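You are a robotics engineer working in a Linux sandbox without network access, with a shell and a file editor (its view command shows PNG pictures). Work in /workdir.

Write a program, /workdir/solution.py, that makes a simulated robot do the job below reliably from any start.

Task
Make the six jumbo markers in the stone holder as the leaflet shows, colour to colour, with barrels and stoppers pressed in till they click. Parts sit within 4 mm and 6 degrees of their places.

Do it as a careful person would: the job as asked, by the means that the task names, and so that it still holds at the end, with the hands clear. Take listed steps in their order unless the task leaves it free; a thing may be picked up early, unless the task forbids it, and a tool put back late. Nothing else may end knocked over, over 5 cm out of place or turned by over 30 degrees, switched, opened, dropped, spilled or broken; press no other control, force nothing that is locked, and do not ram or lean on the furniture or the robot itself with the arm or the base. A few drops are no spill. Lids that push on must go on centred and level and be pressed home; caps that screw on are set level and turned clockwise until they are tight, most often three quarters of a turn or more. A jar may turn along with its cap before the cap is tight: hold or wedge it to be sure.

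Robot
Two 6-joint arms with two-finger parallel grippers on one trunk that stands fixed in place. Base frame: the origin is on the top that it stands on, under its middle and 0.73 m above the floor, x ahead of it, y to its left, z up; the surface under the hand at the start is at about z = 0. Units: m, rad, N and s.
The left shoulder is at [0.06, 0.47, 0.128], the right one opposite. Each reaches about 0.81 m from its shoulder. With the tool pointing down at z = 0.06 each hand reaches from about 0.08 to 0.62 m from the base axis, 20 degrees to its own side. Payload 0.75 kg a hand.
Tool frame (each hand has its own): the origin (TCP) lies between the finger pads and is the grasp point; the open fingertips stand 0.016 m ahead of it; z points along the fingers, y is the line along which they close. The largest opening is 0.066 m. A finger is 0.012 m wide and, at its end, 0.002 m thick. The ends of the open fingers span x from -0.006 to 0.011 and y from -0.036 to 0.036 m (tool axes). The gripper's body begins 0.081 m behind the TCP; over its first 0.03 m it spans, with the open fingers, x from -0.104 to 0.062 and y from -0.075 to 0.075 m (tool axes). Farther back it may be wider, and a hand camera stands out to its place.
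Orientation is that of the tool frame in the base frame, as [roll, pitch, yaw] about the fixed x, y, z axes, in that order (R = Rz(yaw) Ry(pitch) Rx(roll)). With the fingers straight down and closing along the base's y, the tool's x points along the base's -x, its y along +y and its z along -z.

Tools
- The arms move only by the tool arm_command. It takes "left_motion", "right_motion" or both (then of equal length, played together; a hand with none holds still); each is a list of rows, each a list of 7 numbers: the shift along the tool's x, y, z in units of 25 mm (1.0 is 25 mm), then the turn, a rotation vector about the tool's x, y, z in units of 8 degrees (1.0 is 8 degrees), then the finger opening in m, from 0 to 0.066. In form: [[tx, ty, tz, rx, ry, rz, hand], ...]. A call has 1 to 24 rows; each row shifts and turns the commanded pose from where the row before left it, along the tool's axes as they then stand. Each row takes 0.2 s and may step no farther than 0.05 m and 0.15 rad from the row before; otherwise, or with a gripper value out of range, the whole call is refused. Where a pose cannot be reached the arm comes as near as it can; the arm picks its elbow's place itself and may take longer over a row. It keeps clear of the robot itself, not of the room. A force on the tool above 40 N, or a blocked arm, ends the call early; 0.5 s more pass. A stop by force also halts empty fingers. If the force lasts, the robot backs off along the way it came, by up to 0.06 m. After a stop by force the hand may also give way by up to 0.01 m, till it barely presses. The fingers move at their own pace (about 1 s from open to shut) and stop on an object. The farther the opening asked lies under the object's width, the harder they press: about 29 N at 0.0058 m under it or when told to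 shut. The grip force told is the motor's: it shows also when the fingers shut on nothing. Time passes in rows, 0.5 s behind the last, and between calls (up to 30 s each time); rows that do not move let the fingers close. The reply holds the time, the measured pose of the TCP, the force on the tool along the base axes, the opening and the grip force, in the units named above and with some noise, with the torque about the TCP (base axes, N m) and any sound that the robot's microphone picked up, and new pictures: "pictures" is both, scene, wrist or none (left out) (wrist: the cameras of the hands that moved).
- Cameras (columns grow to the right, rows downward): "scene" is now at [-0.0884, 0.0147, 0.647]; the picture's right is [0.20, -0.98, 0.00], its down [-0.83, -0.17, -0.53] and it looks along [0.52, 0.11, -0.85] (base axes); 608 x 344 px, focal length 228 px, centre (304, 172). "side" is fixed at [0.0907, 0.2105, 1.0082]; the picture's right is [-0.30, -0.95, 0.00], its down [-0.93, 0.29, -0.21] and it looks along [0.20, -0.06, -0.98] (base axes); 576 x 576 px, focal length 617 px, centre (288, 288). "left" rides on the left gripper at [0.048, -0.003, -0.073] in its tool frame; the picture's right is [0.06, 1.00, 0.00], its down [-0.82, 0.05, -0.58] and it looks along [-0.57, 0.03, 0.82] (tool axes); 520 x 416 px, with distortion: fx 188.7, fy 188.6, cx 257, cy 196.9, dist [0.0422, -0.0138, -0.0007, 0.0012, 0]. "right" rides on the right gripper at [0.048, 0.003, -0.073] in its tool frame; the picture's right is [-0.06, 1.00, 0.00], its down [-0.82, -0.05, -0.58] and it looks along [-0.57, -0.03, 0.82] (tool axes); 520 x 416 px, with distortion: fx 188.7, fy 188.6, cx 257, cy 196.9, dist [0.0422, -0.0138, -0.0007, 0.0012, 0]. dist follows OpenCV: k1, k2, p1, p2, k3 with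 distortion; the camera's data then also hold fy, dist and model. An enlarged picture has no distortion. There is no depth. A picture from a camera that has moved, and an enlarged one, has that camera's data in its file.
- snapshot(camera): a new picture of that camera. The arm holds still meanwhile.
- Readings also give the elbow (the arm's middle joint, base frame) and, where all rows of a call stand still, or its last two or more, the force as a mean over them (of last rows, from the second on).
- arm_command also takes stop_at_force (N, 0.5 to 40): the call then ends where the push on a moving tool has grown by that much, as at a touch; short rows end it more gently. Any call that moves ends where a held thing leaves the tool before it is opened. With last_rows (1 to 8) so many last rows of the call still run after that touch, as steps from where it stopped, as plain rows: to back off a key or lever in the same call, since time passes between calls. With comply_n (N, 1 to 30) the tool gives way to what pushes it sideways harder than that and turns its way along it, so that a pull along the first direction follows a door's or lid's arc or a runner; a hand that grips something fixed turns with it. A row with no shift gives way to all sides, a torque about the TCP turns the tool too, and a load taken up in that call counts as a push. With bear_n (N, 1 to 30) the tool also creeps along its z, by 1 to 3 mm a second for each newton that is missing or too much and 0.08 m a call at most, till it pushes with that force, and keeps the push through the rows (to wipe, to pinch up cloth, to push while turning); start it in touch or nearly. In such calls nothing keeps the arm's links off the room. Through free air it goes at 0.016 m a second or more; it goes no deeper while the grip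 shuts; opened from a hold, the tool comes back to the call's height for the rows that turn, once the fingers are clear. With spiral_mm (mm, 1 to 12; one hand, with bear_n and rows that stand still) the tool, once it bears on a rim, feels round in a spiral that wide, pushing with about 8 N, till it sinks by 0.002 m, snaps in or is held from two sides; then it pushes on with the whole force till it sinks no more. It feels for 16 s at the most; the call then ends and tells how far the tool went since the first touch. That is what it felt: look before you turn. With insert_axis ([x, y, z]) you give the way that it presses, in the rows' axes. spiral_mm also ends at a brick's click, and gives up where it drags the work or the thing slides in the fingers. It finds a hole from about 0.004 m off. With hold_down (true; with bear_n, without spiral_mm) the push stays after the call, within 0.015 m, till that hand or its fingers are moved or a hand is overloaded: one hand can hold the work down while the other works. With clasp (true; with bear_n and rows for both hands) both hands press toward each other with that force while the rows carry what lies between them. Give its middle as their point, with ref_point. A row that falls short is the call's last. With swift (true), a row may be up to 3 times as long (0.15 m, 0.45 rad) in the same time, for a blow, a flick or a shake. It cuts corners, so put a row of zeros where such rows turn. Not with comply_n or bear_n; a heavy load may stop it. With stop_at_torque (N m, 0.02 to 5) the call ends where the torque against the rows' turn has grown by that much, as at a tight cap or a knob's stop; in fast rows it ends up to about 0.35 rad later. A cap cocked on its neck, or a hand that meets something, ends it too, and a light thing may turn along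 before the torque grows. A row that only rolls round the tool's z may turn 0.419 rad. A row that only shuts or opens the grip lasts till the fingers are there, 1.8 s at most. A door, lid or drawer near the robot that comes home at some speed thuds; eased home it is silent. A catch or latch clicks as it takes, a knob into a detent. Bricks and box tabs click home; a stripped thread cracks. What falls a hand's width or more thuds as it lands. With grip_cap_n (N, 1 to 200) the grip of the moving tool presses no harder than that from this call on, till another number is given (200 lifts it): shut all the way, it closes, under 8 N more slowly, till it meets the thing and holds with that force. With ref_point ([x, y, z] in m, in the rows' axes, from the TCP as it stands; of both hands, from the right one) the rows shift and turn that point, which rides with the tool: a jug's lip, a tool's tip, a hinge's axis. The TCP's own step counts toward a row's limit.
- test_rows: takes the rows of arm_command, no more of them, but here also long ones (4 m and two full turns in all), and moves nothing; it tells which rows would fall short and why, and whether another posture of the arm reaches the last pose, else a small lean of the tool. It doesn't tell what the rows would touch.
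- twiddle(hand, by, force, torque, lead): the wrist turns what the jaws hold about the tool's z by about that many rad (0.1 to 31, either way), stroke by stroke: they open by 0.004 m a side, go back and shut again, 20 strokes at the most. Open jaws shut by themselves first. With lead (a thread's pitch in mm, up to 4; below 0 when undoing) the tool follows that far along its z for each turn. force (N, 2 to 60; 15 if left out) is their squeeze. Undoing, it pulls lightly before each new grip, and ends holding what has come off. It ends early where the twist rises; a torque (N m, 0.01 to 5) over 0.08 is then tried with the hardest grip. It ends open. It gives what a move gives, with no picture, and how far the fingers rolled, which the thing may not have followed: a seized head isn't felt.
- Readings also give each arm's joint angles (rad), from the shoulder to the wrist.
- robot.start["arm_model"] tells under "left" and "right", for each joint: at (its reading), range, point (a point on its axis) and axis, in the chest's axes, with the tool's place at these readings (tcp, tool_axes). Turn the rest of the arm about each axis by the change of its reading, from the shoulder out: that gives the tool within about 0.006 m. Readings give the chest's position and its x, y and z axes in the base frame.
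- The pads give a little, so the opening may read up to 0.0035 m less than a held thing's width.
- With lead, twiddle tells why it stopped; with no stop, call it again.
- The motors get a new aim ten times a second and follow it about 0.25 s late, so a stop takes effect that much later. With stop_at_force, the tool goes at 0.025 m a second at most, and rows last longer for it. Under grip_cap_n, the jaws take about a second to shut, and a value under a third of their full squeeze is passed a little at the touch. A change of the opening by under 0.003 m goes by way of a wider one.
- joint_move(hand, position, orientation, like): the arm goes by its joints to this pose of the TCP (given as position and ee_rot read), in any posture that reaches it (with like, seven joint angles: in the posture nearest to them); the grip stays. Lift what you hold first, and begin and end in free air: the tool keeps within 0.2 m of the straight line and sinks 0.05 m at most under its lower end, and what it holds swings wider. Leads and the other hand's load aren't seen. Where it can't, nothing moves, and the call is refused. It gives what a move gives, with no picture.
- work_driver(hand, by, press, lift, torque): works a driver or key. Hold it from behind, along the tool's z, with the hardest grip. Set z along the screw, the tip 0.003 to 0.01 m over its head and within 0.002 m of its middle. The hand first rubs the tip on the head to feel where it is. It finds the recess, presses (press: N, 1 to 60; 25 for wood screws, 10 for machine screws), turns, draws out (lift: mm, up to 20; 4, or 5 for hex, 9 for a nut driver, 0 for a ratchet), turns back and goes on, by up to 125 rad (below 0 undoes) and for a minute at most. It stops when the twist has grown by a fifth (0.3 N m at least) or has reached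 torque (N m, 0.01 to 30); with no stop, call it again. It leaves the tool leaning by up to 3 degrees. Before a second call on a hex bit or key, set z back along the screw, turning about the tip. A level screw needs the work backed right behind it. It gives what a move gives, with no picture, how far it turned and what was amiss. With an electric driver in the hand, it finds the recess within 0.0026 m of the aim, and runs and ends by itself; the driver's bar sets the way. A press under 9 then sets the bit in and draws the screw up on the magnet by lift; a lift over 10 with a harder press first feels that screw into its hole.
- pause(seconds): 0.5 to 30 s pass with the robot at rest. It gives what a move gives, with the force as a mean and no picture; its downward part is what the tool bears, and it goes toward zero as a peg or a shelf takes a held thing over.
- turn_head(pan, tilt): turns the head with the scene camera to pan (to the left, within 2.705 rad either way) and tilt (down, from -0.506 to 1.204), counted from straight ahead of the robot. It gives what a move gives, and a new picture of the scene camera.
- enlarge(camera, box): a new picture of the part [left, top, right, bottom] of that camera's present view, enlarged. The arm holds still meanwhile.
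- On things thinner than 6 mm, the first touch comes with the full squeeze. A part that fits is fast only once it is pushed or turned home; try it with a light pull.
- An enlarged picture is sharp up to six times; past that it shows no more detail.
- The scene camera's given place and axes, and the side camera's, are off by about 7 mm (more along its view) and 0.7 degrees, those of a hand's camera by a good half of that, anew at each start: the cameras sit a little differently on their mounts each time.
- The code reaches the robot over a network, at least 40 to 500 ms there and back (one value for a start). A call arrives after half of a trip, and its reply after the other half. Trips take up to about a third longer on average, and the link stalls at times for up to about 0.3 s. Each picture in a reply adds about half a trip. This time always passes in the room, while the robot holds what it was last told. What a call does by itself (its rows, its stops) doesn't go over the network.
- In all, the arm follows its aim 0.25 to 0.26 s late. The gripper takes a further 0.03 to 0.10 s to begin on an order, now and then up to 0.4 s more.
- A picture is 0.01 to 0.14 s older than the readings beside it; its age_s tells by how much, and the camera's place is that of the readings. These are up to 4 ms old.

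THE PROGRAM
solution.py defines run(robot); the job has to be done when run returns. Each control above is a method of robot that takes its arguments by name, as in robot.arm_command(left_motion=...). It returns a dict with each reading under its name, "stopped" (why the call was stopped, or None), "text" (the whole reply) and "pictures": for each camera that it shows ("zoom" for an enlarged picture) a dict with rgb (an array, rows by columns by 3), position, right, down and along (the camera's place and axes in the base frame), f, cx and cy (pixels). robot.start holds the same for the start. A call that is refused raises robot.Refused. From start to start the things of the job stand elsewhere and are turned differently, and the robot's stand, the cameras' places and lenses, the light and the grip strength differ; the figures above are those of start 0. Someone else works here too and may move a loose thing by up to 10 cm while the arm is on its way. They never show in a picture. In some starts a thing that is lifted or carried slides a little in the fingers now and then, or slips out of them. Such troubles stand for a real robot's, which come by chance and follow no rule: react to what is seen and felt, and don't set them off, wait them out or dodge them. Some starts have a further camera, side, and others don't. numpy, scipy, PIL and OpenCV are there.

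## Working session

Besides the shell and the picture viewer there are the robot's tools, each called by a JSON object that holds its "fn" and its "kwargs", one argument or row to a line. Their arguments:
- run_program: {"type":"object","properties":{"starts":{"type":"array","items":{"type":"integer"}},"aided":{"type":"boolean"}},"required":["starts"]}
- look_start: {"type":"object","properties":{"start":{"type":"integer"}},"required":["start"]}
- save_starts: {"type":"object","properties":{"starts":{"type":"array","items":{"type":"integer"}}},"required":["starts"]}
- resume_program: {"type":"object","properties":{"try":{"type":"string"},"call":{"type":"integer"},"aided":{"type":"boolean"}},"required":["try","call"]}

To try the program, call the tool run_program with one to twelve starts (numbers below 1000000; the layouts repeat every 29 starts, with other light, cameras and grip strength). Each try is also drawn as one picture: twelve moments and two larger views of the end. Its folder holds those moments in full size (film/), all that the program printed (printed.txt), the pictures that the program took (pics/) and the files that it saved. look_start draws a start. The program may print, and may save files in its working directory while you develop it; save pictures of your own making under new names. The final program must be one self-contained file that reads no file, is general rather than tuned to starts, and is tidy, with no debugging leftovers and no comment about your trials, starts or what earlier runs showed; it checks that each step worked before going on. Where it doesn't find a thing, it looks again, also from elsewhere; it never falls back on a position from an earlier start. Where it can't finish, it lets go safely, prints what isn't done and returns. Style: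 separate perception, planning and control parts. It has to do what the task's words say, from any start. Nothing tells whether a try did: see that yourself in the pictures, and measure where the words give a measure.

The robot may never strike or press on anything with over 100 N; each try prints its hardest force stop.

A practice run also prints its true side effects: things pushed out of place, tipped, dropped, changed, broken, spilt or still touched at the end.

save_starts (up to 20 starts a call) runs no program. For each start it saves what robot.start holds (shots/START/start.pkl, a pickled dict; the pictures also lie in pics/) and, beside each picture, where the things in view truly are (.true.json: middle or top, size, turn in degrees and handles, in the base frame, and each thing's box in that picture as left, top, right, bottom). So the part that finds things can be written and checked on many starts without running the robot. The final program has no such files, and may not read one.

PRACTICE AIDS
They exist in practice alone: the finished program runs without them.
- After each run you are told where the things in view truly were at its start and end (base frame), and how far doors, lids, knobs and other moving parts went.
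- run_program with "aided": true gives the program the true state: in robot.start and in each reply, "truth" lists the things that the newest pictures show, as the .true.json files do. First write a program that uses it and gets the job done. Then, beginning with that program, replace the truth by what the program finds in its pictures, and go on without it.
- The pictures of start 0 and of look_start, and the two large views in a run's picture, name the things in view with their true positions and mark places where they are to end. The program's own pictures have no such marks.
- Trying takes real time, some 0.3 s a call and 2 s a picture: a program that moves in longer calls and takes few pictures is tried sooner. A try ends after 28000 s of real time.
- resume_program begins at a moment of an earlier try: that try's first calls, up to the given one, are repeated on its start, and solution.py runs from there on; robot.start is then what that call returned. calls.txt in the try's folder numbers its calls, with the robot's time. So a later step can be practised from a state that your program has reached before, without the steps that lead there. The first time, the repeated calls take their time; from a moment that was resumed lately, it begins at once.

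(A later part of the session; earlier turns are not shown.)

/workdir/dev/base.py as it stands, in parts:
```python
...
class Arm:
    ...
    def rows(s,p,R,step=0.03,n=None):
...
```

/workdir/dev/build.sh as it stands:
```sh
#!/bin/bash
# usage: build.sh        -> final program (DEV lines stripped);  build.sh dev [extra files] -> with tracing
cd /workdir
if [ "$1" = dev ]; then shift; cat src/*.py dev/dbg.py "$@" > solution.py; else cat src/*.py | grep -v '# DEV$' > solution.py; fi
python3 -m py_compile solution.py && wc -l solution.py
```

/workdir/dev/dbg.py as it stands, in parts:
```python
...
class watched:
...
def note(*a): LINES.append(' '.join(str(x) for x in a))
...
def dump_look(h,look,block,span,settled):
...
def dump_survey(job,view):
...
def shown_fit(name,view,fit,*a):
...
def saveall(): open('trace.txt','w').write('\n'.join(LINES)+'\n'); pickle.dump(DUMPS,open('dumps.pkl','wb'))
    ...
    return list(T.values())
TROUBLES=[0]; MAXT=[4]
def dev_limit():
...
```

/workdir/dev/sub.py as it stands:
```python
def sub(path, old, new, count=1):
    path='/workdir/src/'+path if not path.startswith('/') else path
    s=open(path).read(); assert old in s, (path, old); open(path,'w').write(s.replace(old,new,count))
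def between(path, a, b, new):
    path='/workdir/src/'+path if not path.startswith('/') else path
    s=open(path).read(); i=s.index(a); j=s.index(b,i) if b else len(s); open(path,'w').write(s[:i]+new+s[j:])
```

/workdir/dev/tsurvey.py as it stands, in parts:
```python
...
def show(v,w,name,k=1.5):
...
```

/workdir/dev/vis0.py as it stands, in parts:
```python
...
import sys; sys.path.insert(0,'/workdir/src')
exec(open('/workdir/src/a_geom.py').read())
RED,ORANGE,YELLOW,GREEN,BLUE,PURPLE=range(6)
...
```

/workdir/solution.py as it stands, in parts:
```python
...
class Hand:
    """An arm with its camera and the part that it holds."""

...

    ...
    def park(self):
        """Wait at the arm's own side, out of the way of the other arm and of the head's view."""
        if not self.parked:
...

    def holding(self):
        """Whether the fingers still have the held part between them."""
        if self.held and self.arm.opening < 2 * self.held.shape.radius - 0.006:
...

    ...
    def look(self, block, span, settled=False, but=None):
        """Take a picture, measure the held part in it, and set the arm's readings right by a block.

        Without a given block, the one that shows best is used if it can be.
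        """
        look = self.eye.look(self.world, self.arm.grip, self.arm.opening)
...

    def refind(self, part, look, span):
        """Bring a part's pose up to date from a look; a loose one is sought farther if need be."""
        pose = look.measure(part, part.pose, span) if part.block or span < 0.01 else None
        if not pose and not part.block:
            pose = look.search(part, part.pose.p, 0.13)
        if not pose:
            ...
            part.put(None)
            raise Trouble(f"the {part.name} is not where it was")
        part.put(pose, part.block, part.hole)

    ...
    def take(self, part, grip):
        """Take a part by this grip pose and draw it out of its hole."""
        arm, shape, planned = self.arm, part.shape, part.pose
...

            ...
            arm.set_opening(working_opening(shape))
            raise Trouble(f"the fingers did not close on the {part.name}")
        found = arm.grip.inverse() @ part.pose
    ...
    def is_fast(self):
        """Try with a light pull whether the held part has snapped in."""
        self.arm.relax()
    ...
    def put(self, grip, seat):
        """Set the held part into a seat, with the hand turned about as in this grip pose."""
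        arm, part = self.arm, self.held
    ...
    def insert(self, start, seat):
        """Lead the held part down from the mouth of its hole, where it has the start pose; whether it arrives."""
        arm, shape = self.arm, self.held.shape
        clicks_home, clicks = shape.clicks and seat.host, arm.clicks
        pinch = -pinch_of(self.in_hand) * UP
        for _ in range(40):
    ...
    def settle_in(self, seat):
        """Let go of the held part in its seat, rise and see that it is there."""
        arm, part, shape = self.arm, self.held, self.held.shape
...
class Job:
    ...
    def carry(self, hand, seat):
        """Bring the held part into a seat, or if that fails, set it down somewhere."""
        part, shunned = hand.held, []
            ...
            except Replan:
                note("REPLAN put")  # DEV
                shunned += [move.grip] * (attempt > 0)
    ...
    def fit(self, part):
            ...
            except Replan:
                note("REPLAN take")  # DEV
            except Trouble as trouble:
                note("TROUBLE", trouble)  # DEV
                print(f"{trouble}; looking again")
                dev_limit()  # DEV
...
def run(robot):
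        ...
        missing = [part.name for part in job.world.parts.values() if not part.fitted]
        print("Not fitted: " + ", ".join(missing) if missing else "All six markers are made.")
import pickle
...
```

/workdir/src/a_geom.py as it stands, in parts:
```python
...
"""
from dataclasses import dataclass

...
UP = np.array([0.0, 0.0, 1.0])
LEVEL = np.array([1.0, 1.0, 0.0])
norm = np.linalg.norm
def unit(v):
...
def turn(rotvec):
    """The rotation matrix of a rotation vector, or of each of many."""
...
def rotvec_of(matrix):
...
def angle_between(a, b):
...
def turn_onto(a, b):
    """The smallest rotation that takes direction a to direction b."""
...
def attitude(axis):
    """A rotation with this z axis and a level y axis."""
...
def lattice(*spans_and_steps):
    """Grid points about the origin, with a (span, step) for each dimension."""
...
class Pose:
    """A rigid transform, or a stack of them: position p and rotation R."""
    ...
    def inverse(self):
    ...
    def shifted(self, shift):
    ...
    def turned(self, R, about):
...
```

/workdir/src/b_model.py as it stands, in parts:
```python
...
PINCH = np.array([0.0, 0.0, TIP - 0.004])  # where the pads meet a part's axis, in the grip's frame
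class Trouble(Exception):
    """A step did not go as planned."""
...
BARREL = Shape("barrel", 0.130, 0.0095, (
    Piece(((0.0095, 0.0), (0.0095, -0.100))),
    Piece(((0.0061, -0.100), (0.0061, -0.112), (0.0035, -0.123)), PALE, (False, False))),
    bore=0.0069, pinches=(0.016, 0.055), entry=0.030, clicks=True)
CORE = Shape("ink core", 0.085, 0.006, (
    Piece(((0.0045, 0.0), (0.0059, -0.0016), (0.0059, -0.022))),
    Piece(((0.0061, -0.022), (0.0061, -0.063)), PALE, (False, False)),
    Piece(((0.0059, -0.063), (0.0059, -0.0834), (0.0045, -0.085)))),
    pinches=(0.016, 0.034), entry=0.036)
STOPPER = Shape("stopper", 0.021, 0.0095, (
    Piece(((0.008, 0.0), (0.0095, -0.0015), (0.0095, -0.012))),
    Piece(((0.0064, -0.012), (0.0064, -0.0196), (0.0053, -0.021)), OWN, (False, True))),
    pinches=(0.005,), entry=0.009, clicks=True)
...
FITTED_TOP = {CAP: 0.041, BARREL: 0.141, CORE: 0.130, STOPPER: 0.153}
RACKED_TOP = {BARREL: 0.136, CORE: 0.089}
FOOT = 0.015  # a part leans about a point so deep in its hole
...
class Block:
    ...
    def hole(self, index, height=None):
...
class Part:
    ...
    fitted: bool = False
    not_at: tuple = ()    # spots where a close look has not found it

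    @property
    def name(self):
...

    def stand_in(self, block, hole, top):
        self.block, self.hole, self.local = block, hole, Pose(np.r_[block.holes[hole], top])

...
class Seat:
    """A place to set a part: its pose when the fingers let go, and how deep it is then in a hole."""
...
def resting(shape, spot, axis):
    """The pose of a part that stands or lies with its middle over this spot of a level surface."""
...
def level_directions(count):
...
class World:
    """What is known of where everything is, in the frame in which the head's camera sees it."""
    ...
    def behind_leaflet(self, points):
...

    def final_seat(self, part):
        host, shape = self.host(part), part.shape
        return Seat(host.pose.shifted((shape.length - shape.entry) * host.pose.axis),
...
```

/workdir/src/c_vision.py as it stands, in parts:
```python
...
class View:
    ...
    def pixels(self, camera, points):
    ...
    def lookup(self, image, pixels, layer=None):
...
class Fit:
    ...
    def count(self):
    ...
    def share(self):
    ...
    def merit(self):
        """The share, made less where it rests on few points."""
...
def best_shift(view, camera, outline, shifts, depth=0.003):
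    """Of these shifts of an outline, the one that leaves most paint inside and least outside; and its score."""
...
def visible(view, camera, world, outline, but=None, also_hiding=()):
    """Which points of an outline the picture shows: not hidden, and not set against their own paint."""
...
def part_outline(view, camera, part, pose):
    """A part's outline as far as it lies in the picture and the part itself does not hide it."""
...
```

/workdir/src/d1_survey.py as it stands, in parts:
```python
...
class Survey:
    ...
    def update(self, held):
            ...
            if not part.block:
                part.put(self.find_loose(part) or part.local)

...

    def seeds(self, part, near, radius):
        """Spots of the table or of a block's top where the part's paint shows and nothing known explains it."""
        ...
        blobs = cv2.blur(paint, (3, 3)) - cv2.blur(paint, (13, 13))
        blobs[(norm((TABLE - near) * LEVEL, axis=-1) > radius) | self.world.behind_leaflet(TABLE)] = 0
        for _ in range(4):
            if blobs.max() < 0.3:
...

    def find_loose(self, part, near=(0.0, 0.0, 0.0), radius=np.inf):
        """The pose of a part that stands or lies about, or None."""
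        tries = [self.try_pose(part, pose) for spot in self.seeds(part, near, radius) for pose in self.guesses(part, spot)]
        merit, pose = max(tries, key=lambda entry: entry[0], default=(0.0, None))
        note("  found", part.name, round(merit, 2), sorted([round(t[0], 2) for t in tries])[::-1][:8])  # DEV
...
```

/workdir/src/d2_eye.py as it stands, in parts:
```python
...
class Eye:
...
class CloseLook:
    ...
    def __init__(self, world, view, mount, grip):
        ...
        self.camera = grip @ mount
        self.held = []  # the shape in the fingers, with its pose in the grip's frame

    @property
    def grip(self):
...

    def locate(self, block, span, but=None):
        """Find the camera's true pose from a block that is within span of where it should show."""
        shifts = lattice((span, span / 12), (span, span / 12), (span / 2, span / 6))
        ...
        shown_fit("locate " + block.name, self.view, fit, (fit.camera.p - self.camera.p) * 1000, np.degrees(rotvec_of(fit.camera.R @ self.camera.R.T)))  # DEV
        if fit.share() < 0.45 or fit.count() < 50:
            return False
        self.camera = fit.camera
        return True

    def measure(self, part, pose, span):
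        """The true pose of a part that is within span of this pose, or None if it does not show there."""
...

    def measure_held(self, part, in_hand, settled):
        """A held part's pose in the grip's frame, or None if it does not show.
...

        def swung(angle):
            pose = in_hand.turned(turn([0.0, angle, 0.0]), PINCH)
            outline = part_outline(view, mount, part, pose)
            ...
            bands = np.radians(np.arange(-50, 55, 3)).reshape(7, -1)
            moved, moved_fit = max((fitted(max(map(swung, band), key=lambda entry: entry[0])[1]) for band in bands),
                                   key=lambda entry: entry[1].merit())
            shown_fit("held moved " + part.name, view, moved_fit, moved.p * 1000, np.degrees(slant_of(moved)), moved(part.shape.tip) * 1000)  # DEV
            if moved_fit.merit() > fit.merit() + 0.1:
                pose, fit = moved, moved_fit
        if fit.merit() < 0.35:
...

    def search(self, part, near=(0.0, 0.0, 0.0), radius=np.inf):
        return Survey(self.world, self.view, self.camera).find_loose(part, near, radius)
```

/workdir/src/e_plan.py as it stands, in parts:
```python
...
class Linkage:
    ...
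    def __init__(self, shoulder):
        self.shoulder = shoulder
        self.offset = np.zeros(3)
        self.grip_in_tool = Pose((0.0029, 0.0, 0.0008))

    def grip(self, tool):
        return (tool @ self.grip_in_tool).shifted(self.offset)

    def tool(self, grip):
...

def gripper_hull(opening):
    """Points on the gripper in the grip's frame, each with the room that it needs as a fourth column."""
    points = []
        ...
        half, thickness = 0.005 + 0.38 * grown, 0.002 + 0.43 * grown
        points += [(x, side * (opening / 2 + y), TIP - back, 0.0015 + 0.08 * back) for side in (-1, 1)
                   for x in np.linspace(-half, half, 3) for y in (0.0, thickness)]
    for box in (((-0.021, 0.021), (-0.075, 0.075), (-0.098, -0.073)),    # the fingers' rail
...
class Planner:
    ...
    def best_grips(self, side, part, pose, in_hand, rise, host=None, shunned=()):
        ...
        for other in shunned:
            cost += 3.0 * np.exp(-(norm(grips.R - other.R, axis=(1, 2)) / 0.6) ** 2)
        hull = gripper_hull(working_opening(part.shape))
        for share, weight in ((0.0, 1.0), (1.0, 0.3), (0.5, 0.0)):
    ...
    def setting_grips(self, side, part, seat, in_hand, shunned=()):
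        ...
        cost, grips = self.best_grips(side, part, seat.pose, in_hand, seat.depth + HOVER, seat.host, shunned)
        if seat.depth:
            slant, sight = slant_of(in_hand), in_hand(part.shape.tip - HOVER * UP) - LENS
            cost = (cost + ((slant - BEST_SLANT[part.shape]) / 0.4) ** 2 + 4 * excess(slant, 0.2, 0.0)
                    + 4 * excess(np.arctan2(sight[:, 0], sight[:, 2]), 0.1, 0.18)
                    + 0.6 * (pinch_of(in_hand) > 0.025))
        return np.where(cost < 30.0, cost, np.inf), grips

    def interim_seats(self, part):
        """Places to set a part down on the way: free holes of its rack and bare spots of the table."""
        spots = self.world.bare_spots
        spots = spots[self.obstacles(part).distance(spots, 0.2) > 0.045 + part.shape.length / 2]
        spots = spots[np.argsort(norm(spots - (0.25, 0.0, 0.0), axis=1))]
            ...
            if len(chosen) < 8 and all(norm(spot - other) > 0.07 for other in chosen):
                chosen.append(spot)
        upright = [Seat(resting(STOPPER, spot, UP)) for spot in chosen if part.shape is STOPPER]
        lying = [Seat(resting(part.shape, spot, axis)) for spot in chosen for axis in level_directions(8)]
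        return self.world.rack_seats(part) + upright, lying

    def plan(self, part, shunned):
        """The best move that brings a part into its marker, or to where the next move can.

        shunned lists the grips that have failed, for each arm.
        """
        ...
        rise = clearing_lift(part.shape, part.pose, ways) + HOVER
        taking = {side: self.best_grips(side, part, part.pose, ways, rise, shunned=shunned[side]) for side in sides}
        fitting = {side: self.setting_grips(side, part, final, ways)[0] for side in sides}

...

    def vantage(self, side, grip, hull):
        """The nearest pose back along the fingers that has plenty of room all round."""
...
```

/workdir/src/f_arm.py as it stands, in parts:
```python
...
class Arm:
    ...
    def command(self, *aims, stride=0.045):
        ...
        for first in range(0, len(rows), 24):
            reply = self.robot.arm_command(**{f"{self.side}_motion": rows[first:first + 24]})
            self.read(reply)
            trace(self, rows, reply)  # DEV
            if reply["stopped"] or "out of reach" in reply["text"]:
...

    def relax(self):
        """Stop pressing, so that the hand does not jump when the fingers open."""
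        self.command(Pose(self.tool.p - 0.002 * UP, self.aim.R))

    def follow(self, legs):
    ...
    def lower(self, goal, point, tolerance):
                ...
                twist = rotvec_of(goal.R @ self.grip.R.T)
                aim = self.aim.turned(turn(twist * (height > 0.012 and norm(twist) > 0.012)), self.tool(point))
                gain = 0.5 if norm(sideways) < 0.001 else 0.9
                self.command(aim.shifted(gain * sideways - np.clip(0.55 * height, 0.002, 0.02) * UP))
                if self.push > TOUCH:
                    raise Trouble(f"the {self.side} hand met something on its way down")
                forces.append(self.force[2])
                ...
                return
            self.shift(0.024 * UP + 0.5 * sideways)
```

```bash
cd /workdir; export OMP_NUM_THREADS=1 OPENBLAS_NUM_THREADS=1; cat > /tmp/e1.py <<'E'
exec(open('/workdir/dev/sub.py').read())
# ---- model
sub('b_model.py','''    not_at: tuple = ()    # spots where a close look has not found it
''','''    not_at: tuple = ()    # spots where a close look has not found it
    last_seen: tuple = (0.25, 0.0, 0.0)
''')
sub('b_model.py','''    def stand_in(self, block, hole, top):
''','''    def lose(self, spot):
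        self.put(None)
        self.fitted, self.last_seen = False, spot

    def stand_in(self, block, hole, top):
''')
sub('b_model.py','''    def final_seat(self, part):
''','''    def is_due(self, part):
        """Whether a part has yet to be fitted and all before it in its marker has been."""
        before = self.parts[CORE, part.colour] if part.shape is STOPPER else self.host(part)
        return before.fitted and not part.fitted

    def in_seat(self, part):
        """Whether a part stands with its tip in its own cap or barrel."""
        tip = part.pose(part.shape.tip) - self.host(part).pose.p
        return part.upright and norm(tip * LEVEL) < 0.007 and -part.shape.entry - 0.005 < tip[2] < 0.002

    def final_seat(self, part):
''')
# ---- survey
sub('d1_survey.py','''                part.put(self.find_loose(part) or part.local)''','''                part.put(self.find_loose(part, not_at=part.not_at) or part.local)''')
sub('d1_survey.py','''    def seeds(self, part, near, radius):''','''    def seeds(self, part, area):''')
sub('d1_survey.py','''        blobs[(norm((TABLE - near) * LEVEL, axis=-1) > radius) | self.world.behind_leaflet(TABLE)] = 0
''','''        blobs[~area] = 0
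''')
sub('d1_survey.py','''    def find_loose(self, part, near=(0.0, 0.0, 0.0), radius=np.inf):
        """The pose of a part that stands or lies about, or None."""
        tries = [self.try_pose(part, pose) for spot in self.seeds(part, near, radius) for pose in self.guesses(part, spot)]
''','''    def find_loose(self, part, near=(0.0, 0.0, 0.0), radius=np.inf, not_at=()):
        """The pose of a part that stands or lies about, or None."""
        area = (norm((TABLE - near) * LEVEL, axis=-1) < radius) & ~self.world.behind_leaflet(TABLE)
        for spot in not_at:
            area &= norm((TABLE - spot) * LEVEL, axis=-1) > 0.025
        tries = [self.try_pose(part, pose) for spot in self.seeds(part, area) for pose in self.guesses(part, spot)]
''')
# ---- eye
sub('d2_eye.py','''        self.held = []  # the shape in the fingers, with its pose in the grip's frame
''','''        self.held = []        # the shape in the fingers, with its pose in the grip's frame
        self.located = False  # whether a block has told where the camera is
''')
sub('d2_eye.py','''    def locate(self, block, span, but=None):
        """Find the camera's true pose from a block that is within span of where it should show."""''','''    def locate(self, block, span, but=None, farthest=np.inf):
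        """Find the camera's true pose from a block that is within span of where it should show.

        A block that shows farther off than that, or turned by as much at arm's length, has been moved.
        """''')
sub('d2_eye.py','''        if fit.share() < 0.45 or fit.count() < 50:
            return False
        self.camera = fit.camera
        return True
''','''        jump = self.grip.inverse() @ fit.camera @ self.mount.inverse()
        if fit.share() > 0.45 and fit.count() > 50 and max(norm(jump.p), 0.15 * norm(rotvec_of(jump.R))) < farthest:
            self.camera, self.located = fit.camera, True
        return self.located
''')
sub('d2_eye.py','''            moved, moved_fit = max((fitted(max(map(swung, band), key=lambda entry: entry[0])[1]) for band in bands),
                                   key=lambda entry: entry[1].merit())
''','''            tries = [fitted(max(map(swung, band), key=lambda entry: entry[0])[1]) for band in bands]
            moved, moved_fit = fitted(max(tries, key=lambda entry: entry[1].merit() * between_pads(entry[0]))[0])
''')
sub('d2_eye.py','''            if moved_fit.merit() > fit.merit() + 0.1:
''','''            if moved_fit.merit() > fit.merit() + 0.1 and between_pads(moved):
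''')
sub('d2_eye.py','''        def swung(angle):
''','''        def between_pads(pose):
            return norm(np.cross(pose.p - PINCH, pose.axis)) < part.shape.radius + 0.002

        def swung(angle):
''')
sub('d2_eye.py','''    def search(self, part, near''','''    def shows_core(self, barrel):
        """Whether a barrel holds its core: the core's top is lighter than the wall above it, an empty bore darker."""
        pose = self.measure(barrel, barrel.pose, 0.004) or barrel.pose
        eye, mouth = pose.inverse()(self.camera.p), lattice((0.0056, 0.0004), (0.0056, 0.0004), (0.0, 1.0))
        mouth = mouth[norm(mouth, axis=1) < 0.0056]
        off_axis = norm((mouth + (mouth - eye) * (FITTED_TOP[BARREL] - FITTED_TOP[CORE]) / eye[2]) * LEVEL, axis=1)
        light = self.view.lookup(self.view.value, self.view.pixels(self.camera, pose(mouth)))
        top, wall = light[off_axis < 0.0055], light[(off_axis > 0.0072) & (off_axis < 0.0105)]
        note("  core?", len(top), len(wall), np.median(top) / np.median(wall))  # DEV
        return min(len(top), len(wall)) > 10 and bool(np.median(top) > 0.9 * np.median(wall))

    def search(self, part, near''')
# ---- planner
sub('e_plan.py','''def gripper_hull(opening):
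    """Points on the gripper in the grip's frame, each with the room that it needs as a fourth column."""''','''def gripper_hull(*openings):
    """Points on the gripper in the grip's frame, each with the room that it needs as a fourth column."""''')
sub('e_plan.py','''for side in (-1, 1)
                   for x in np.linspace(-half, half, 3) for y in (0.0, thickness)]''','''for side in (-1, 1)
                   for opening in openings for x in np.linspace(-half, half, 3) for y in (0.0, thickness)]''')
sub('e_plan.py','''gripper_hull(working_opening(part.shape))''','''gripper_hull(2 * part.shape.radius, working_opening(part.shape))''')
sub('e_plan.py','''cost += 3.0 * np.exp(''','''cost += 2.0 * np.exp(''')
sub('e_plan.py','''        if seat.depth:
            slant, sight = slant_of(in_hand), in_hand(part.shape.tip - HOVER * UP) - LENS
            cost = (cost + ((slant - BEST_SLANT[part.shape]) / 0.4) ** 2 + 4 * excess(slant, 0.2, 0.0)
''','''        slant, sight = slant_of(in_hand), in_hand(part.shape.tip - HOVER * UP) - LENS
        cost = cost + excess(abs(slant), 0.3, 0.0)
        if seat.depth:
            cost = (cost + ((slant - BEST_SLANT[part.shape]) / 0.4) ** 2 + 6 * excess(slant, 0.3, 0.0)
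''')
sub('e_plan.py','''        taking = {side: self.best_grips(side, part, part.pose, ways, rise, shunned=shunned[side]) for side in sides}
''','''        host = final.host if self.world.in_seat(part) else None
        taking = {side: self.best_grips(side, part, part.pose, ways, rise, host, shunned[side]) for side in sides}
''')
sub('e_plan.py','''    def interim_seats(self, part):
        """Places to set a part down on the way: free holes of its rack and bare spots of the table."""
        spots = self.world.bare_spots
''','''    def free_spots(self, part):
        """A few bare spots of the table with room for a part, between the arms if possible."""
        spots = self.world.bare_spots
''')
sub('e_plan.py','''                chosen.append(spot)
        upright = [Seat(resting(STOPPER, spot, UP)) for spot in chosen if part.shape is STOPPER]
        lying = [Seat(resting(part.shape, spot, axis)) for spot in chosen for axis in level_directions(8)]
''','''                chosen.append(spot)
        return chosen

    def interim_seats(self, part):
        """Places to set a part down on the way: first those where it stands, then those where it lies."""
        spots = self.free_spots(part)
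        upright = [Seat(resting(STOPPER, spot, UP)) for spot in spots if part.shape is STOPPER]
        lying = [Seat(resting(part.shape, spot, axis)) for spot in spots for axis in level_directions(8)]
''')
sub('e_plan.py','''    def vantage(self, side, grip, hull):''','''    def pointing_at(self, side, spot, distance, tilt):
        """The grip pose that points at a spot from this far, tilted away from the arm's shoulder."""
        outward = unit((spot - self.linkages[side].shoulder) * LEVEL)
        axis = np.sin(tilt) * outward - np.cos(tilt) * UP
        return Pose(spot - distance * axis, attitude(axis))

    def nearer_side(self, spot):
        return min(self.linkages, key=lambda side: norm(spot - self.linkages[side].shoulder))

    def search_spots(self, part):
        """Spots from which to look over the whole table: first one arm's and the nearest to where a part was."""
        first = self.nearer_side(part.last_seen)
        spots = lattice((0.18, 0.18), (0.54, 0.18), (0.0, 1.0)) + (0.22, 0.0, 0.0)
        spots = [spot for spot in spots if all(norm((spot - arm.shoulder) * LEVEL) > 0.17 for arm in self.linkages.values())]
        return sorted([part.last_seen * LEVEL] + spots,
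                      key=lambda spot: norm(spot - part.last_seen) + (self.nearer_side(spot) != first))

    def vantage(self, side, grip, hull):''')
sub('e_plan.py','''        self.shoulder = shoulder
        self.offset = np.zeros(3)
        self.grip_in_tool = Pose((0.0029, 0.0, 0.0008))
''','''        self.shoulder = shoulder
        self.forget()

    def forget(self):
        self.offset = np.zeros(3)
        self.grip_in_tool = Pose((0.0029, 0.0, 0.0008))
''')
# ---- arm
sub('f_arm.py','''            reply = self.robot.arm_command(**{f"{self.side}_motion": rows[first:first + 24]})
            self.read(reply)
''','''            reply = self.robot.arm_command(**{f"{self.side}_motion": rows[first:first + 24]})
            self.read(reply)
''')
sub('f_arm.py','''    def relax(self):
        """Stop pressing, so that the hand does not jump when the fingers open."""
        self.command(Pose(self.tool.p - 0.002 * UP, self.aim.R))
''','''    def nudge(self, by, twist, about):
        """Shift the commanded pose, and turn it about this point of the grip's frame."""
        self.command(self.aim.turned(turn(twist), self.tool(about)).shifted(by))

    def relax(self, R):
        """Stop pressing and return to this commanded attitude, so that the hand does not jump when the fingers open."""
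        self.command(Pose(self.tool.p - 0.002 * UP, R))
''')
sub('f_arm.py','''                aim = self.aim.turned(turn(twist * (height > 0.012 and norm(twist) > 0.012)), self.tool(point))
                gain = 0.5 if norm(sideways) < 0.001 else 0.9
                self.command(aim.shifted(gain * sideways - np.clip(0.55 * height, 0.002, 0.02) * UP))
''','''                gain = 0.5 if norm(sideways) < 0.001 else 0.9
                self.nudge(gain * sideways - np.clip(0.55 * height, 0.002, 0.02) * UP,
                           twist * (height > 0.012 and norm(twist) > 0.012), point)
''')
sub('f_arm.py','''            self.shift(0.024 * UP + 0.5 * sideways)
''','''            self.shift(0.024 * UP + 0.5 * sideways)

    def touch_down(self, farthest, step, force):
        """Go down in steps till the hand presses with this force, then stop pressing."""
        for _ in range(round(farthest / step)):
            if self.push > force:
                break
            self.shift(-step * UP)
        self.relax(self.aim.R)
''')
E
python3 /tmp/e1.py
cat > src/g_hand.py <<'E'
# ======================================================================================
# Control: taking and setting parts by sight and feel
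# ======================================================================================

NEAR = 0.008          # the gap at the last look
HARDEST_PRESS = 22.0  # N
TEST_PULL = 5.0       # N, too little to undo a click


class Replan(Exception):
    """A close look or a touch shows that the plan for this move has to be made anew."""


class Hand:
    """An arm with its camera and the part that it holds."""

    def __init__(self, arm, eye, planner):
        self.arm, self.eye, self.planner, self.world = arm, eye, planner, planner.world
        self.side = arm.side
        self.held = self.in_hand = None
        self.parked = self.calibrated = False
        self.oriented = False  # whether it has seen a block since the last survey

    # ---------------------------------------------------------------- moving about

    def hull(self):
        hull = gripper_hull(max(self.arm.opening, self.arm.asked_opening))
        return np.vstack([hull, part_hull(self.held.shape, self.in_hand)]) if self.held else hull

    def go(self, grip):
        self.parked = False
        self.arm.follow(self.planner.route(self.side, self.arm.grip, grip, self.hull()))

    def go_near(self, grip):
        self.go(self.planner.vantage(self.side, grip, self.hull()))

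    def park(self, ahead=0.335):
        """Wait at the arm's own side, out of the way of the other arm and of the head's view."""
        if not self.parked:
            if not self.holding() and self.arm.asked_opening == 0.0:
                self.arm.set_opening(self.arm.opening + 0.012)
            self.go_near(Pose((ahead, self.arm.linkage.shoulder[1], 0.25), attitude([np.sin(0.5), 0.0, -np.cos(0.5)])))
            self.parked = True

    def holding(self):
        """Whether the fingers still have the held part between them."""
        if self.held and self.arm.opening < 2 * self.held.shape.radius - 0.006:
            self.held.lose(self.arm.grip.p)
            self.held = None
        return self.held is not None

    def check_hold(self):
        part = self.held
        if not self.holding():
            raise Trouble(f"the {part.name} has left the {self.side} hand")

    # ---------------------------------------------------------------- looking

    def calibrate(self):
        """Find the camera's place by the fingertips, against another background if they do not show well."""
        for ahead in (0.335, 0.27, 0.4):
            if self.calibrated or self.held:
                return
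            self.parked &= ahead == 0.335
            self.park(ahead)
            if self.arm.asked_opening < FULLY_OPEN:
                self.arm.set_opening(FULLY_OPEN)
            self.calibrated = self.eye.calibrate(self.arm.grip, self.arm.opening)

    def look(self, block, span, settled=False, but=None):
        """Take a picture, measure the held part in it, and set the arm's readings right by a block.

        Without a given block, the one that shows best is used if it can be.
        """
        look = self.eye.look(self.world, self.arm.grip, self.arm.opening)
        dump_look(self, look, block, span, settled)  # DEV
        if self.held:
            self.check_hold()
            in_hand = look.measure_held(self.held, self.in_hand, settled)
            if in_hand is None:
                raise Replan
            self.in_hand = in_hand
        landmark = block or look.clearest_block()
        if look.locate(landmark, span, but, 0.02 if self.oriented else 0.04):
            self.arm.linkage.correct(self.arm.tool, look.grip)
            self.oriented = True
            note("  offset", self.side, self.arm.linkage.offset * 1000, np.degrees(rotvec_of(self.arm.linkage.grip_in_tool.R)))  # DEV
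        elif block or (self.oriented and len(look.block_outline(landmark, look.camera)) > 200):
            if not self.oriented:
                self.arm.linkage.forget()
            raise Trouble(f"the {landmark.name} is not where it was")
        return look

    def refind(self, part, look, span):
        """Bring a part's pose up to date from a look; a loose one is sought farther if need be."""
        pose = look.measure(part, part.pose, span) if part.block or span < 0.01 else None
        if not pose and not part.block:
            pose = look.search(part, part.pose.p, 0.13)
        if not pose:
            part.not_at += (part.pose(part.shape.tip / 2),)
            part.lose(part.pose.p)
            raise Trouble(f"the {part.name} is not where it was")
        error = (part.pose(part.shape.tip / 2) - pose(part.shape.tip / 2)) * LEVEL
        if not look.located and norm(error) < 0.02:  # the part is then the best landmark for what stands beside it
            self.arm.linkage.offset += error
            pose = pose.shifted(error)
        part.put(pose, part.block, part.hole)

    def look_from(self, spot, distance):
        """A look at a spot that leaves the arm's readings as they are."""
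        self.arm.asked_opening = FULLY_OPEN
        self.go_near(self.planner.pointing_at(self.side, spot, distance, 0.2))
        look = self.eye.look(self.world, self.arm.grip, self.arm.opening)
        dump_look(self, look, None, 0.04, False)  # DEV
        look.locate(look.clearest_block(), 0.04, farthest=0.04)
        return look

    # ---------------------------------------------------------------- taking

    def take(self, part, grip):
        """Take a part by this grip pose and draw it out of its hole."""
        arm, shape, planned = self.arm, part.shape, part.pose
        lift = clearing_lift(shape, planned, grip.inverse() @ planned)

        def goal(gap=-lift):
            pose = part.pose
            if angle_between(pose.axis, planned.axis) > 0.25 or norm(pose.p - planned.p) > 0.025:
                raise Replan
            swing = np.eye(3) if part.upright else turn_onto(planned.axis, pose.axis)
            return grip.turned(swing, planned.p).shifted(pose.p - planned.p + (lift + gap) * UP)

        arm.asked_opening = working_opening(shape)
        self.go_near(goal(HOVER))
        self.refind(part, self.look(part.block, 0.04), 0.01)
        self.go(goal(HOVER - 0.006))
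        self.refind(part, self.look(part.block, 0.012), 0.006)
        arm.lower(goal(NEAR - 0.006), PINCH, 0.003)
        self.refind(part, self.look(part.block, 0.006), 0.004)
        arm.lower(goal(), PINCH, 0.0025)
        arm.set_opening(0.0)
        if abs(arm.opening - 2 * shape.radius + 0.0015) > 0.003:
            arm.set_opening(working_opening(shape))
            raise Trouble(f"the fingers did not close on the {part.name}")
        found = arm.grip.inverse() @ part.pose
        self.held, self.in_hand = part, Pose(found.p * (1, 0, 1), attitude(unit(found.axis * (1, 0, 1))))
        note("  took", part.name, found.p * 1000, np.degrees(slant_of(found)), found.axis)  # DEV
        in_seat, in_rack = self.world.in_seat(part), part.block is not None
        part.put(None)
        if in_seat or in_rack:
            self.draw_out(self.world.final_seat(part) if in_seat else None)

    def draw_out(self, seat):
        """Draw the held part out of its hole. A stopper that proves to be fast in its barrel is left there."""
        if seat and seat.host and self.held.shape is STOPPER and self.is_fast():
            self.arm.touch_down(0.045, 0.004, 0.6 * HARDEST_PRESS)
            self.settle_in(seat)
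        else:
            self.arm.shift(0.045 * UP, 0.015)

    def is_fast(self):
        """Try with a light pull whether the held part has snapped in."""
        height = self.arm.tool.p[2]
        for _ in range(12):
            self.arm.shift(0.003 * UP)
            if self.arm.tool.p[2] > height + 0.003:
                break
            if -self.arm.force[2] > self.arm.drag + TEST_PULL:
                return True
        return False

    # ---------------------------------------------------------------- setting

    def put(self, grip, seat):
        """Set the held part into a seat, with the hand turned about as in this grip pose."""
        arm, part = self.arm, self.held

        def goal(gap):
            pose = self.world.final_seat(part).pose if seat.host else seat.pose
            swing = turn_onto(grip.R @ self.in_hand.axis, pose.axis)
            if norm(rotvec_of(swing)) > 0.2:
                raise Replan
            R = swing @ grip.R
            return Pose(pose.p - R @ self.in_hand.p + (seat.depth + gap) * (pose.axis if seat.depth else UP), R)

        def sight(span, settled=False):
            look = self.look(seat.block, span, settled)
            if seat.host and seat.host.shape is BARREL:
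                seat.host.put(look.measure(seat.host, seat.host.pose, 0.003) or seat.host.pose, seat.block, seat.hole)

        self.go_near(goal(HOVER))
        self.look(seat.block, 0.04)
        self.go(goal(HOVER))
        sight(0.012)
        arm.lower(goal(NEAR), self.in_hand(part.shape.tip), 0.002)
        sight(0.004, settled=True)
        arm.lower(goal(0.0015), self.in_hand(part.shape.tip), 0.0008 if part.shape is STOPPER and seat.host else 0.0015)
        if not seat.depth:
            arm.touch_down(0.012, 0.002, 1.5)
        if not seat.depth or self.insert(goal(0.0) @ self.in_hand, seat):
            self.settle_in(seat)
        else:
            self.draw_out(seat)

    def insert(self, start, seat):
        """Lead the held part down from the mouth of its hole, where it has the start pose; whether it arrives.

        The soft joints give way under the push, which each step makes up for.
        """
        arm, shape = self.arm, self.held.shape
        clicks_home, clicks = shape.clicks and seat.host, arm.clicks
        pinch, aimed, facing = -pinch_of(self.in_hand) * UP, arm.aim.R, arm.grip.R
        for _ in range(40):
            self.check_hold()
            pose = arm.grip @ self.in_hand
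            depth = (start.p - pose.p) @ start.axis
            note("  depth", round(depth * 1000, 1), "push", round(arm.push, 1), "tip", (pose(shape.tip) - start(shape.tip)) * 1000, "top", (pose.p - start.p) * 1000)  # DEV
            allowed = HARDEST_PRESS if clicks_home and depth > 0.5 * seat.depth else TOUCH
            if arm.clicks > clicks or arm.push > allowed or depth > seat.depth + (0.008 if clicks_home else -0.003):
                break
            steered = shape.tip + (pinch - shape.tip) * np.clip(depth / 0.015, 0.0, 1.0)
            sideways = (start(steered - depth * UP) - pose(steered)) * LEVEL
            step, pressing = 0.003 if shape is STOPPER or depth < 0.002 else 0.005, arm.push > 2.5
            arm.nudge((0.9 if pressing else 0.5) * sideways - step * start.axis,
                      0.8 * pressing * rotvec_of(facing @ arm.grip.R.T), PINCH)
        arm.relax(aimed)
        return arm.clicks > clicks if clicks_home else depth > seat.depth - 0.003

    def release(self, lift):
        """Open the fingers and rise."""
        shape, self.held = self.held.shape, None
        self.arm.set_opening(working_opening(shape))
        self.arm.shift(lift * UP)

    def settle_in(self, seat):
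        """Let go of the held part in its seat, rise and see that it is there."""
        part, shape, host = self.held, self.held.shape, seat.host
        self.check_hold()
        part.fitted = host is not None
        if host and shape is not CORE:
            part.put(host.pose.shifted((FITTED_TOP[shape] - FITTED_TOP[host.shape]) * host.pose.axis), seat.block, seat.hole)
        elif seat.block and not host:
            part.stand_in(seat.block, seat.hole, RACKED_TOP[shape])
        elif not host:
            part.put(seat.pose)
        self.release(clearing_lift(shape, seat.pose, self.in_hand) + 0.03)
        if host:
            topmost = host if shape is CORE else part  # a core has sunk in if the barrel's mouth shows
            pose = self.look(seat.block, 0.012, but=part).measure(topmost, topmost.pose, 0.006)
            if not pose:
                part.lose(seat.pose.p)
                raise Trouble(f"the {part.name} does not show in its place")
            topmost.put(pose, seat.block, seat.hole)
            note("  SEATED", part.name, topmost.local.p * 1000, topmost.local.axis)  # DEV

    def lay_down(self):
        """Set the held part on the table by feel alone."""
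        part = self.held
        spot = min(self.planner.free_spots(part), key=lambda spot: norm(spot - self.arm.linkage.shoulder),
                   default=self.arm.grip.p * LEVEL)
        self.go_near(self.planner.pointing_at(self.side, spot + (part.shape.length + 0.02) * UP, 0.0, 0.6))
        self.arm.touch_down(self.arm.grip.p[2] + 0.01, 0.005, 3.0)
        part.lose(spot)
        self.release(0.06)


E
cat > src/h_job.py <<'E'
# ======================================================================================
# Control: the whole job
# ======================================================================================

MOVES_PER_PART = 8


class Job:
    def __init__(self, robot):
        self.robot, self.world = robot, World()
        arms = [Arm(robot, side) for side in ("left", "right")]
        self.planner = Planner(self.world, {arm.side: arm.linkage for arm in arms})
        self.hands = {arm.side: Hand(arm, Eye(robot, arm.side), self.planner) for arm in arms}
        self.surveyed = False  # whether the last survey can still be trusted

    def survey(self):
        for hand in sorted(self.hands.values(), key=lambda hand: hand.parked):
            hand.park()
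            hand.calibrate()
            hand.oriented = False
        view = overview(self.robot)
        dump_survey(self, view)  # DEV
        Survey(self.world, view, view.stated).update([hand.held for hand in self.hands.values()])
        self.surveyed = True

    def use(self, side):
        for hand in self.hands.values():
            if hand.side != side:
                hand.park()
        return self.hands[side]

    def seek(self, part):
        """Look with the hands' cameras for a part that the head does not see: in its marker, then all over the table."""
        host = self.world.host(part)
        note("SEEK", part.name, part.last_seen)  # DEV
        look = self.use(self.planner.nearer_side(host.pose.p)).look_from(host.pose.p, part.shape.length / 2 + 0.03)
        if part.shape is CORE:
            part.fitted = look.located and look.shows_core(host)
        else:
            part.put(look.search_seat(part))
        for spot in self.planner.search_spots(part):
            if part.fitted or part.local:
                break
            part.put(self.use(self.planner.nearer_side(spot)).look_from(spot, 0.18).search(part))
        return part.fitted or part.local is not None

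    def carry(self, hand, seat):
        """Bring the held part into a seat, or if that fails, set it down somewhere."""
        part, shunned = hand.held, []
        for attempt in range(7):
            move = self.planner.plan_held(hand.side, part, hand.in_hand, [seat], shunned) if seat and attempt < 4 else None
            if not move:
                for seats in self.planner.interim_seats(part):
                    move = move or self.planner.plan_held(hand.side, part, hand.in_hand, seats, shunned)
            if not move:
                break
            note("PUT", part.name, hand.side, round(move.cost, 1), "final" if move.seat.host else move.seat.pose.p)  # DEV
            with suppress(Replan):
                hand.put(move.grip, move.seat)
            if not hand.held:
                return
            note("REPLAN put")  # DEV
            shunned += [move.grip] * (attempt > 0)
        hand.lay_down()
        self.surveyed = False

    def fit(self, part):
        """Bring one part into its marker, looking anew at the whole table after anything untoward."""
        shunned = {side: [] for side in self.hands}
        for _ in range(MOVES_PER_PART):
            taking = None
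            try:
                if not self.surveyed:
                    self.survey()
                hand = next((hand for hand in self.hands.values() if hand.holding()), None)
                if not (hand or part.local or part.fitted or self.seek(part)):
                    print(f"the {part.name} is nowhere in sight")
                    return
                if part.fitted:
                    return
                seat = self.world.final_seat(part)
                if not hand:
                    taking = self.planner.plan(part, shunned)
                    note("TAKE", part.name, taking.side, round(taking.cost, 1), part.pose.p, part.pose.axis)  # DEV
                    hand, seat = self.use(taking.side), taking.seat
                    hand.take(part, taking.grip)
                    taking = None
                if hand.held:
                    self.carry(hand, seat)
            except Replan:
                note("REPLAN take")  # DEV
            except Trouble as trouble:
                note("TROUBLE", trouble)  # DEV
                print(f"{trouble}; looking again")
                dev_limit()  # DEV
                self.surveyed = False
                if taking:
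                    shunned[taking.side].append(taking.grip)
        self.clear_hands()

    def clear_hands(self):
        """Set down what is still held, and take both hands away from the work."""
        for hand in sorted(self.hands.values(), key=lambda hand: hand.parked):
            for attempt in range(3):
                with suppress(Trouble):
                    if hand.holding():
                        self.carry(hand, None) if attempt == 0 else hand.lay_down()
                    hand.park()

    def work(self):
        for shape in (BARREL, CORE, STOPPER):
            self.surveyed = False
            for colour in 2 * list(range(6)):  # a part that has failed gets a second turn
                part = self.world.parts[shape, colour]
                if self.world.is_due(part):
                    self.fit(part)
        self.clear_hands()


def run(robot):
    robot = watched(robot)  # DEV
    job = Job(robot)
    try:
        job.work()
    finally:
        saveall()  # DEV
        missing = [part.name for part in job.world.parts.values() if not part.fitted]
        print("Not fitted: " + ", ".join(missing) if missing else "All six markers are made.")
E
python3 - <<'E'
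exec(open('/workdir/dev/sub.py').read())
sub('a_geom.py','from dataclasses import dataclass','from contextlib import suppress\nfrom dataclasses import dataclass')
sub('d2_eye.py','''    def search(self, part, near''','''    def search_seat(self, part):
        """The pose of a barrel or stopper that stands loosely in its own cap or barrel, or None."""
        seat, tries = self.world.final_seat(part), []
        for depth in np.arange(seat.depth, 0.0, -0.003):
            pose = seat.pose.shifted((seat.depth - depth) * seat.pose.axis)
            tries.append(self.fit_near(part, pose, 0.15 * part.shape.length, seat.host.pose.p, (0.0006, 0.0006, 0.002, 0.1, 0.1, 0.001)))
        pose, fit = max(tries, key=lambda entry: entry[1].merit())
        shown_fit("in seat " + part.name, self.view, fit, (pose.p - seat.pose.p) * 1000, pose.axis)  # DEV
        return pose if fit.merit() > 0.6 else None

    def search(self, part, near''')
between('d2_eye.py','    def measure(self, part, pose, span):','    def measure_held','''    def fit_near(self, part, pose, span, slack, foot=None):
        """Fit a part whose top is within span of this pose's. With a foot, it stands in a hole and leans about that point."""
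        def shown(outline):
            return visible(self.view, self.camera, self.world, outline, part, self.hiding(self.camera))

        outline = part_outline(self.view, self.camera, part, pose)
        outline = outline[shown(outline) & (outline.points[:, 2] > pose.p[2] - 0.03)]
        shift, _ = best_shift(self.view, self.camera, outline, lattice((span, 0.001), (span, 0.001), (0.002, 0.002)), 0.0015)
        if foot is None:
            pivot, moved = pose(part.shape.tip / 2), pose.shifted(shift)
        else:
            pivot, moved = foot, pose.turned(turn_onto(pose.p - foot, pose.p + shift - foot), foot)
        fits = [fit_part(self.view, self.camera, part, start, slack, pivot, shown) for start in (pose, moved)]
        return max(fits, key=lambda entry: entry[1].count())

    def measure(self, part, pose, span):
        """The true pose of a part that is within span of this pose, or None if it does not show there."""
        if part.hole is None:
            found, fit = self.fit_near(part, pose, span, (0.003, 0.003, 0.002, 0.01, 0.01, 0.1))
        else:
            foot = part.block.hole(part.hole, part.block.rim - FOOT)
            found, fit = self.fit_near(part, pose, span, (0.0006, 0.0006, 0.0002, 0.02, 0.02, 0.001), foot)
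        shown_fit("measure " + part.name, self.view, fit, (found.p - pose.p) * 1000, found.axis)  # DEV
        return found if fit.share() > 0.45 and fit.count() > 20 else None

''')
sub('d2_eye.py','''            tries.append(self.fit_near(part, pose, 0.15 * part.shape.length, seat.host.pose.p, (0.0006, 0.0006, 0.002, 0.1, 0.1, 0.001)))
''','''            tries.append(self.fit_near(part, pose, 0.15 * part.shape.length, (0.0006, 0.0006, 0.002, 0.1, 0.1, 0.001),
                                       seat.host.pose.p))
''')
sub('g_hand.py','''        pose = look.measure(part, part.pose, span) if part.block or span < 0.01 else None
        if not pose and not part.block:
''','''        in_hole = part.block or self.world.in_seat(part)
        pose = look.measure(part, part.pose, span) if in_hole or span < 0.01 else None
        if not pose and not in_hole:
''')
E
sed -i 's/MAXT=\[4\]/MAXT=[14]/' dev/dbg.py; dev/build.sh dev; python3 dev/feas.py 0 1 2 3 4 5 6 7 8 9
```

```text
1975 solution.py
0 l18:0.2 l18:0.5 l18:0.6 l18:0.6 l18:0.5 l18:0.5 | r26:3.4> l34:0.1 r26:3.3> l34:0.1 l34:0.3 r42d:1.9 r34:0.9 r34:0.3 | l-0:7.2> l26:0.2 l18:0.3 l26:0.5 l26:0.7 | 12s
1 l18:0.3 l18:0.6 l18:0.8 l18:0.8 l18:1.0 l18:1.7 | r49d:3.6 r42d:2.0 r34:1.0 r34:0.5 r26:0.3 r26:0.2 | r42:2.7 l18:0.3 r26:2.0 r34:0.8 | 9s
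2 l18:0.1 l18:0.9 l18:0.8 l18:0.9 l18:0.7 l18:1.1 | r42d:2.2 r34:1.1 r34:0.6 r26:0.4 r26:0.2 r26:0.2 | l26:0.3 l42:3.7 l26:0.1 r26:0.3 | 8s
3 l18:0.2 l18:0.1 l18:0.1 l18:0.0 l18:0.0 l18:0.1 | r42d:2.3 r42d:2.1 l34:0.4 r42d:1.9 r42d:2.0 l34:0.7 | l34:1.2 r42:1.5 l26:0.1 l26:0.2 | 10s
4 l18:0.1 l18:0.5 l18:0.5 l18:0.7 l18:0.7 l18:1.0 | r34:0.8 r26:0.4 r26:0.3 r26:0.3 r26:0.3 r26:0.2 | r34:1.4 r26:0.3 r26:0.3 r26:0.2 | 10s
5 l18:0.2 l18:0.7 l18:0.6 l18:0.7 l18:0.7 l18:0.8 | r49d:3.6 r42d:2.1 l34:0.1 r34:0.8 r34:0.6 l34:0.3 | l26:0.1 l18:0.2 r34:1.2 r34:1.1 | 9s
6 l18:0.2 l18:0.5 l18:0.5 l18:0.6 l18:0.6 l18:0.8 | r26:3.4> l26:0.1 r26:3.3> l26:0.1 l34:0.2 r42d:2.0 l34:0.6 l34:0.3 | l26:0.1 r55:4.3 l18:0.4 r42:1.8 | 13s
7 l18:0.2 l18:0.6 l18:0.6 l18:0.7 l18:0.5 l18:0.5 | r26:3.4> l26:0.1 r49d:3.5 l34:0.2 r34:1.4 l34:0.8 r34:0.4 | l26:1.6 l34:1.2 r42:2.4 l26:0.3 | 11s
8 l18:0.3 l18:0.4 l18:0.5 l18:0.8 l18:1.4 l26:2.4 | r42d:2.1 r34:1.0 r34:0.6 r34:0.5 r26:0.3 r26:0.2 | r42:1.5 l18:0.2 r34:0.8 l26:0.1 | 10s
9 l18:0.2 l18:0.8 l18:0.5 l18:0.7 l18:0.7 l18:1.5 | r42d:2.6 r34:1.5 r34:0.7 r34:0.4 r26:0.3 r26:0.2 | l26:0.2 r34:1.5 r34:1.3 l26:0.1 | 11s
```

```bash
cd /workdir; python3 - <<'E'
exec(open('/workdir/dev/sub.py').read())
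sub('h_job.py','''update([hand.held for hand in self.hands.values()])''','''update([hand.held for hand in self.hands.values() if hand.holding()])''')
E
dev/build.sh dev; python3 -m pyflakes solution.py 2>/dev/null | head
```

```text
1975 solution.py
```

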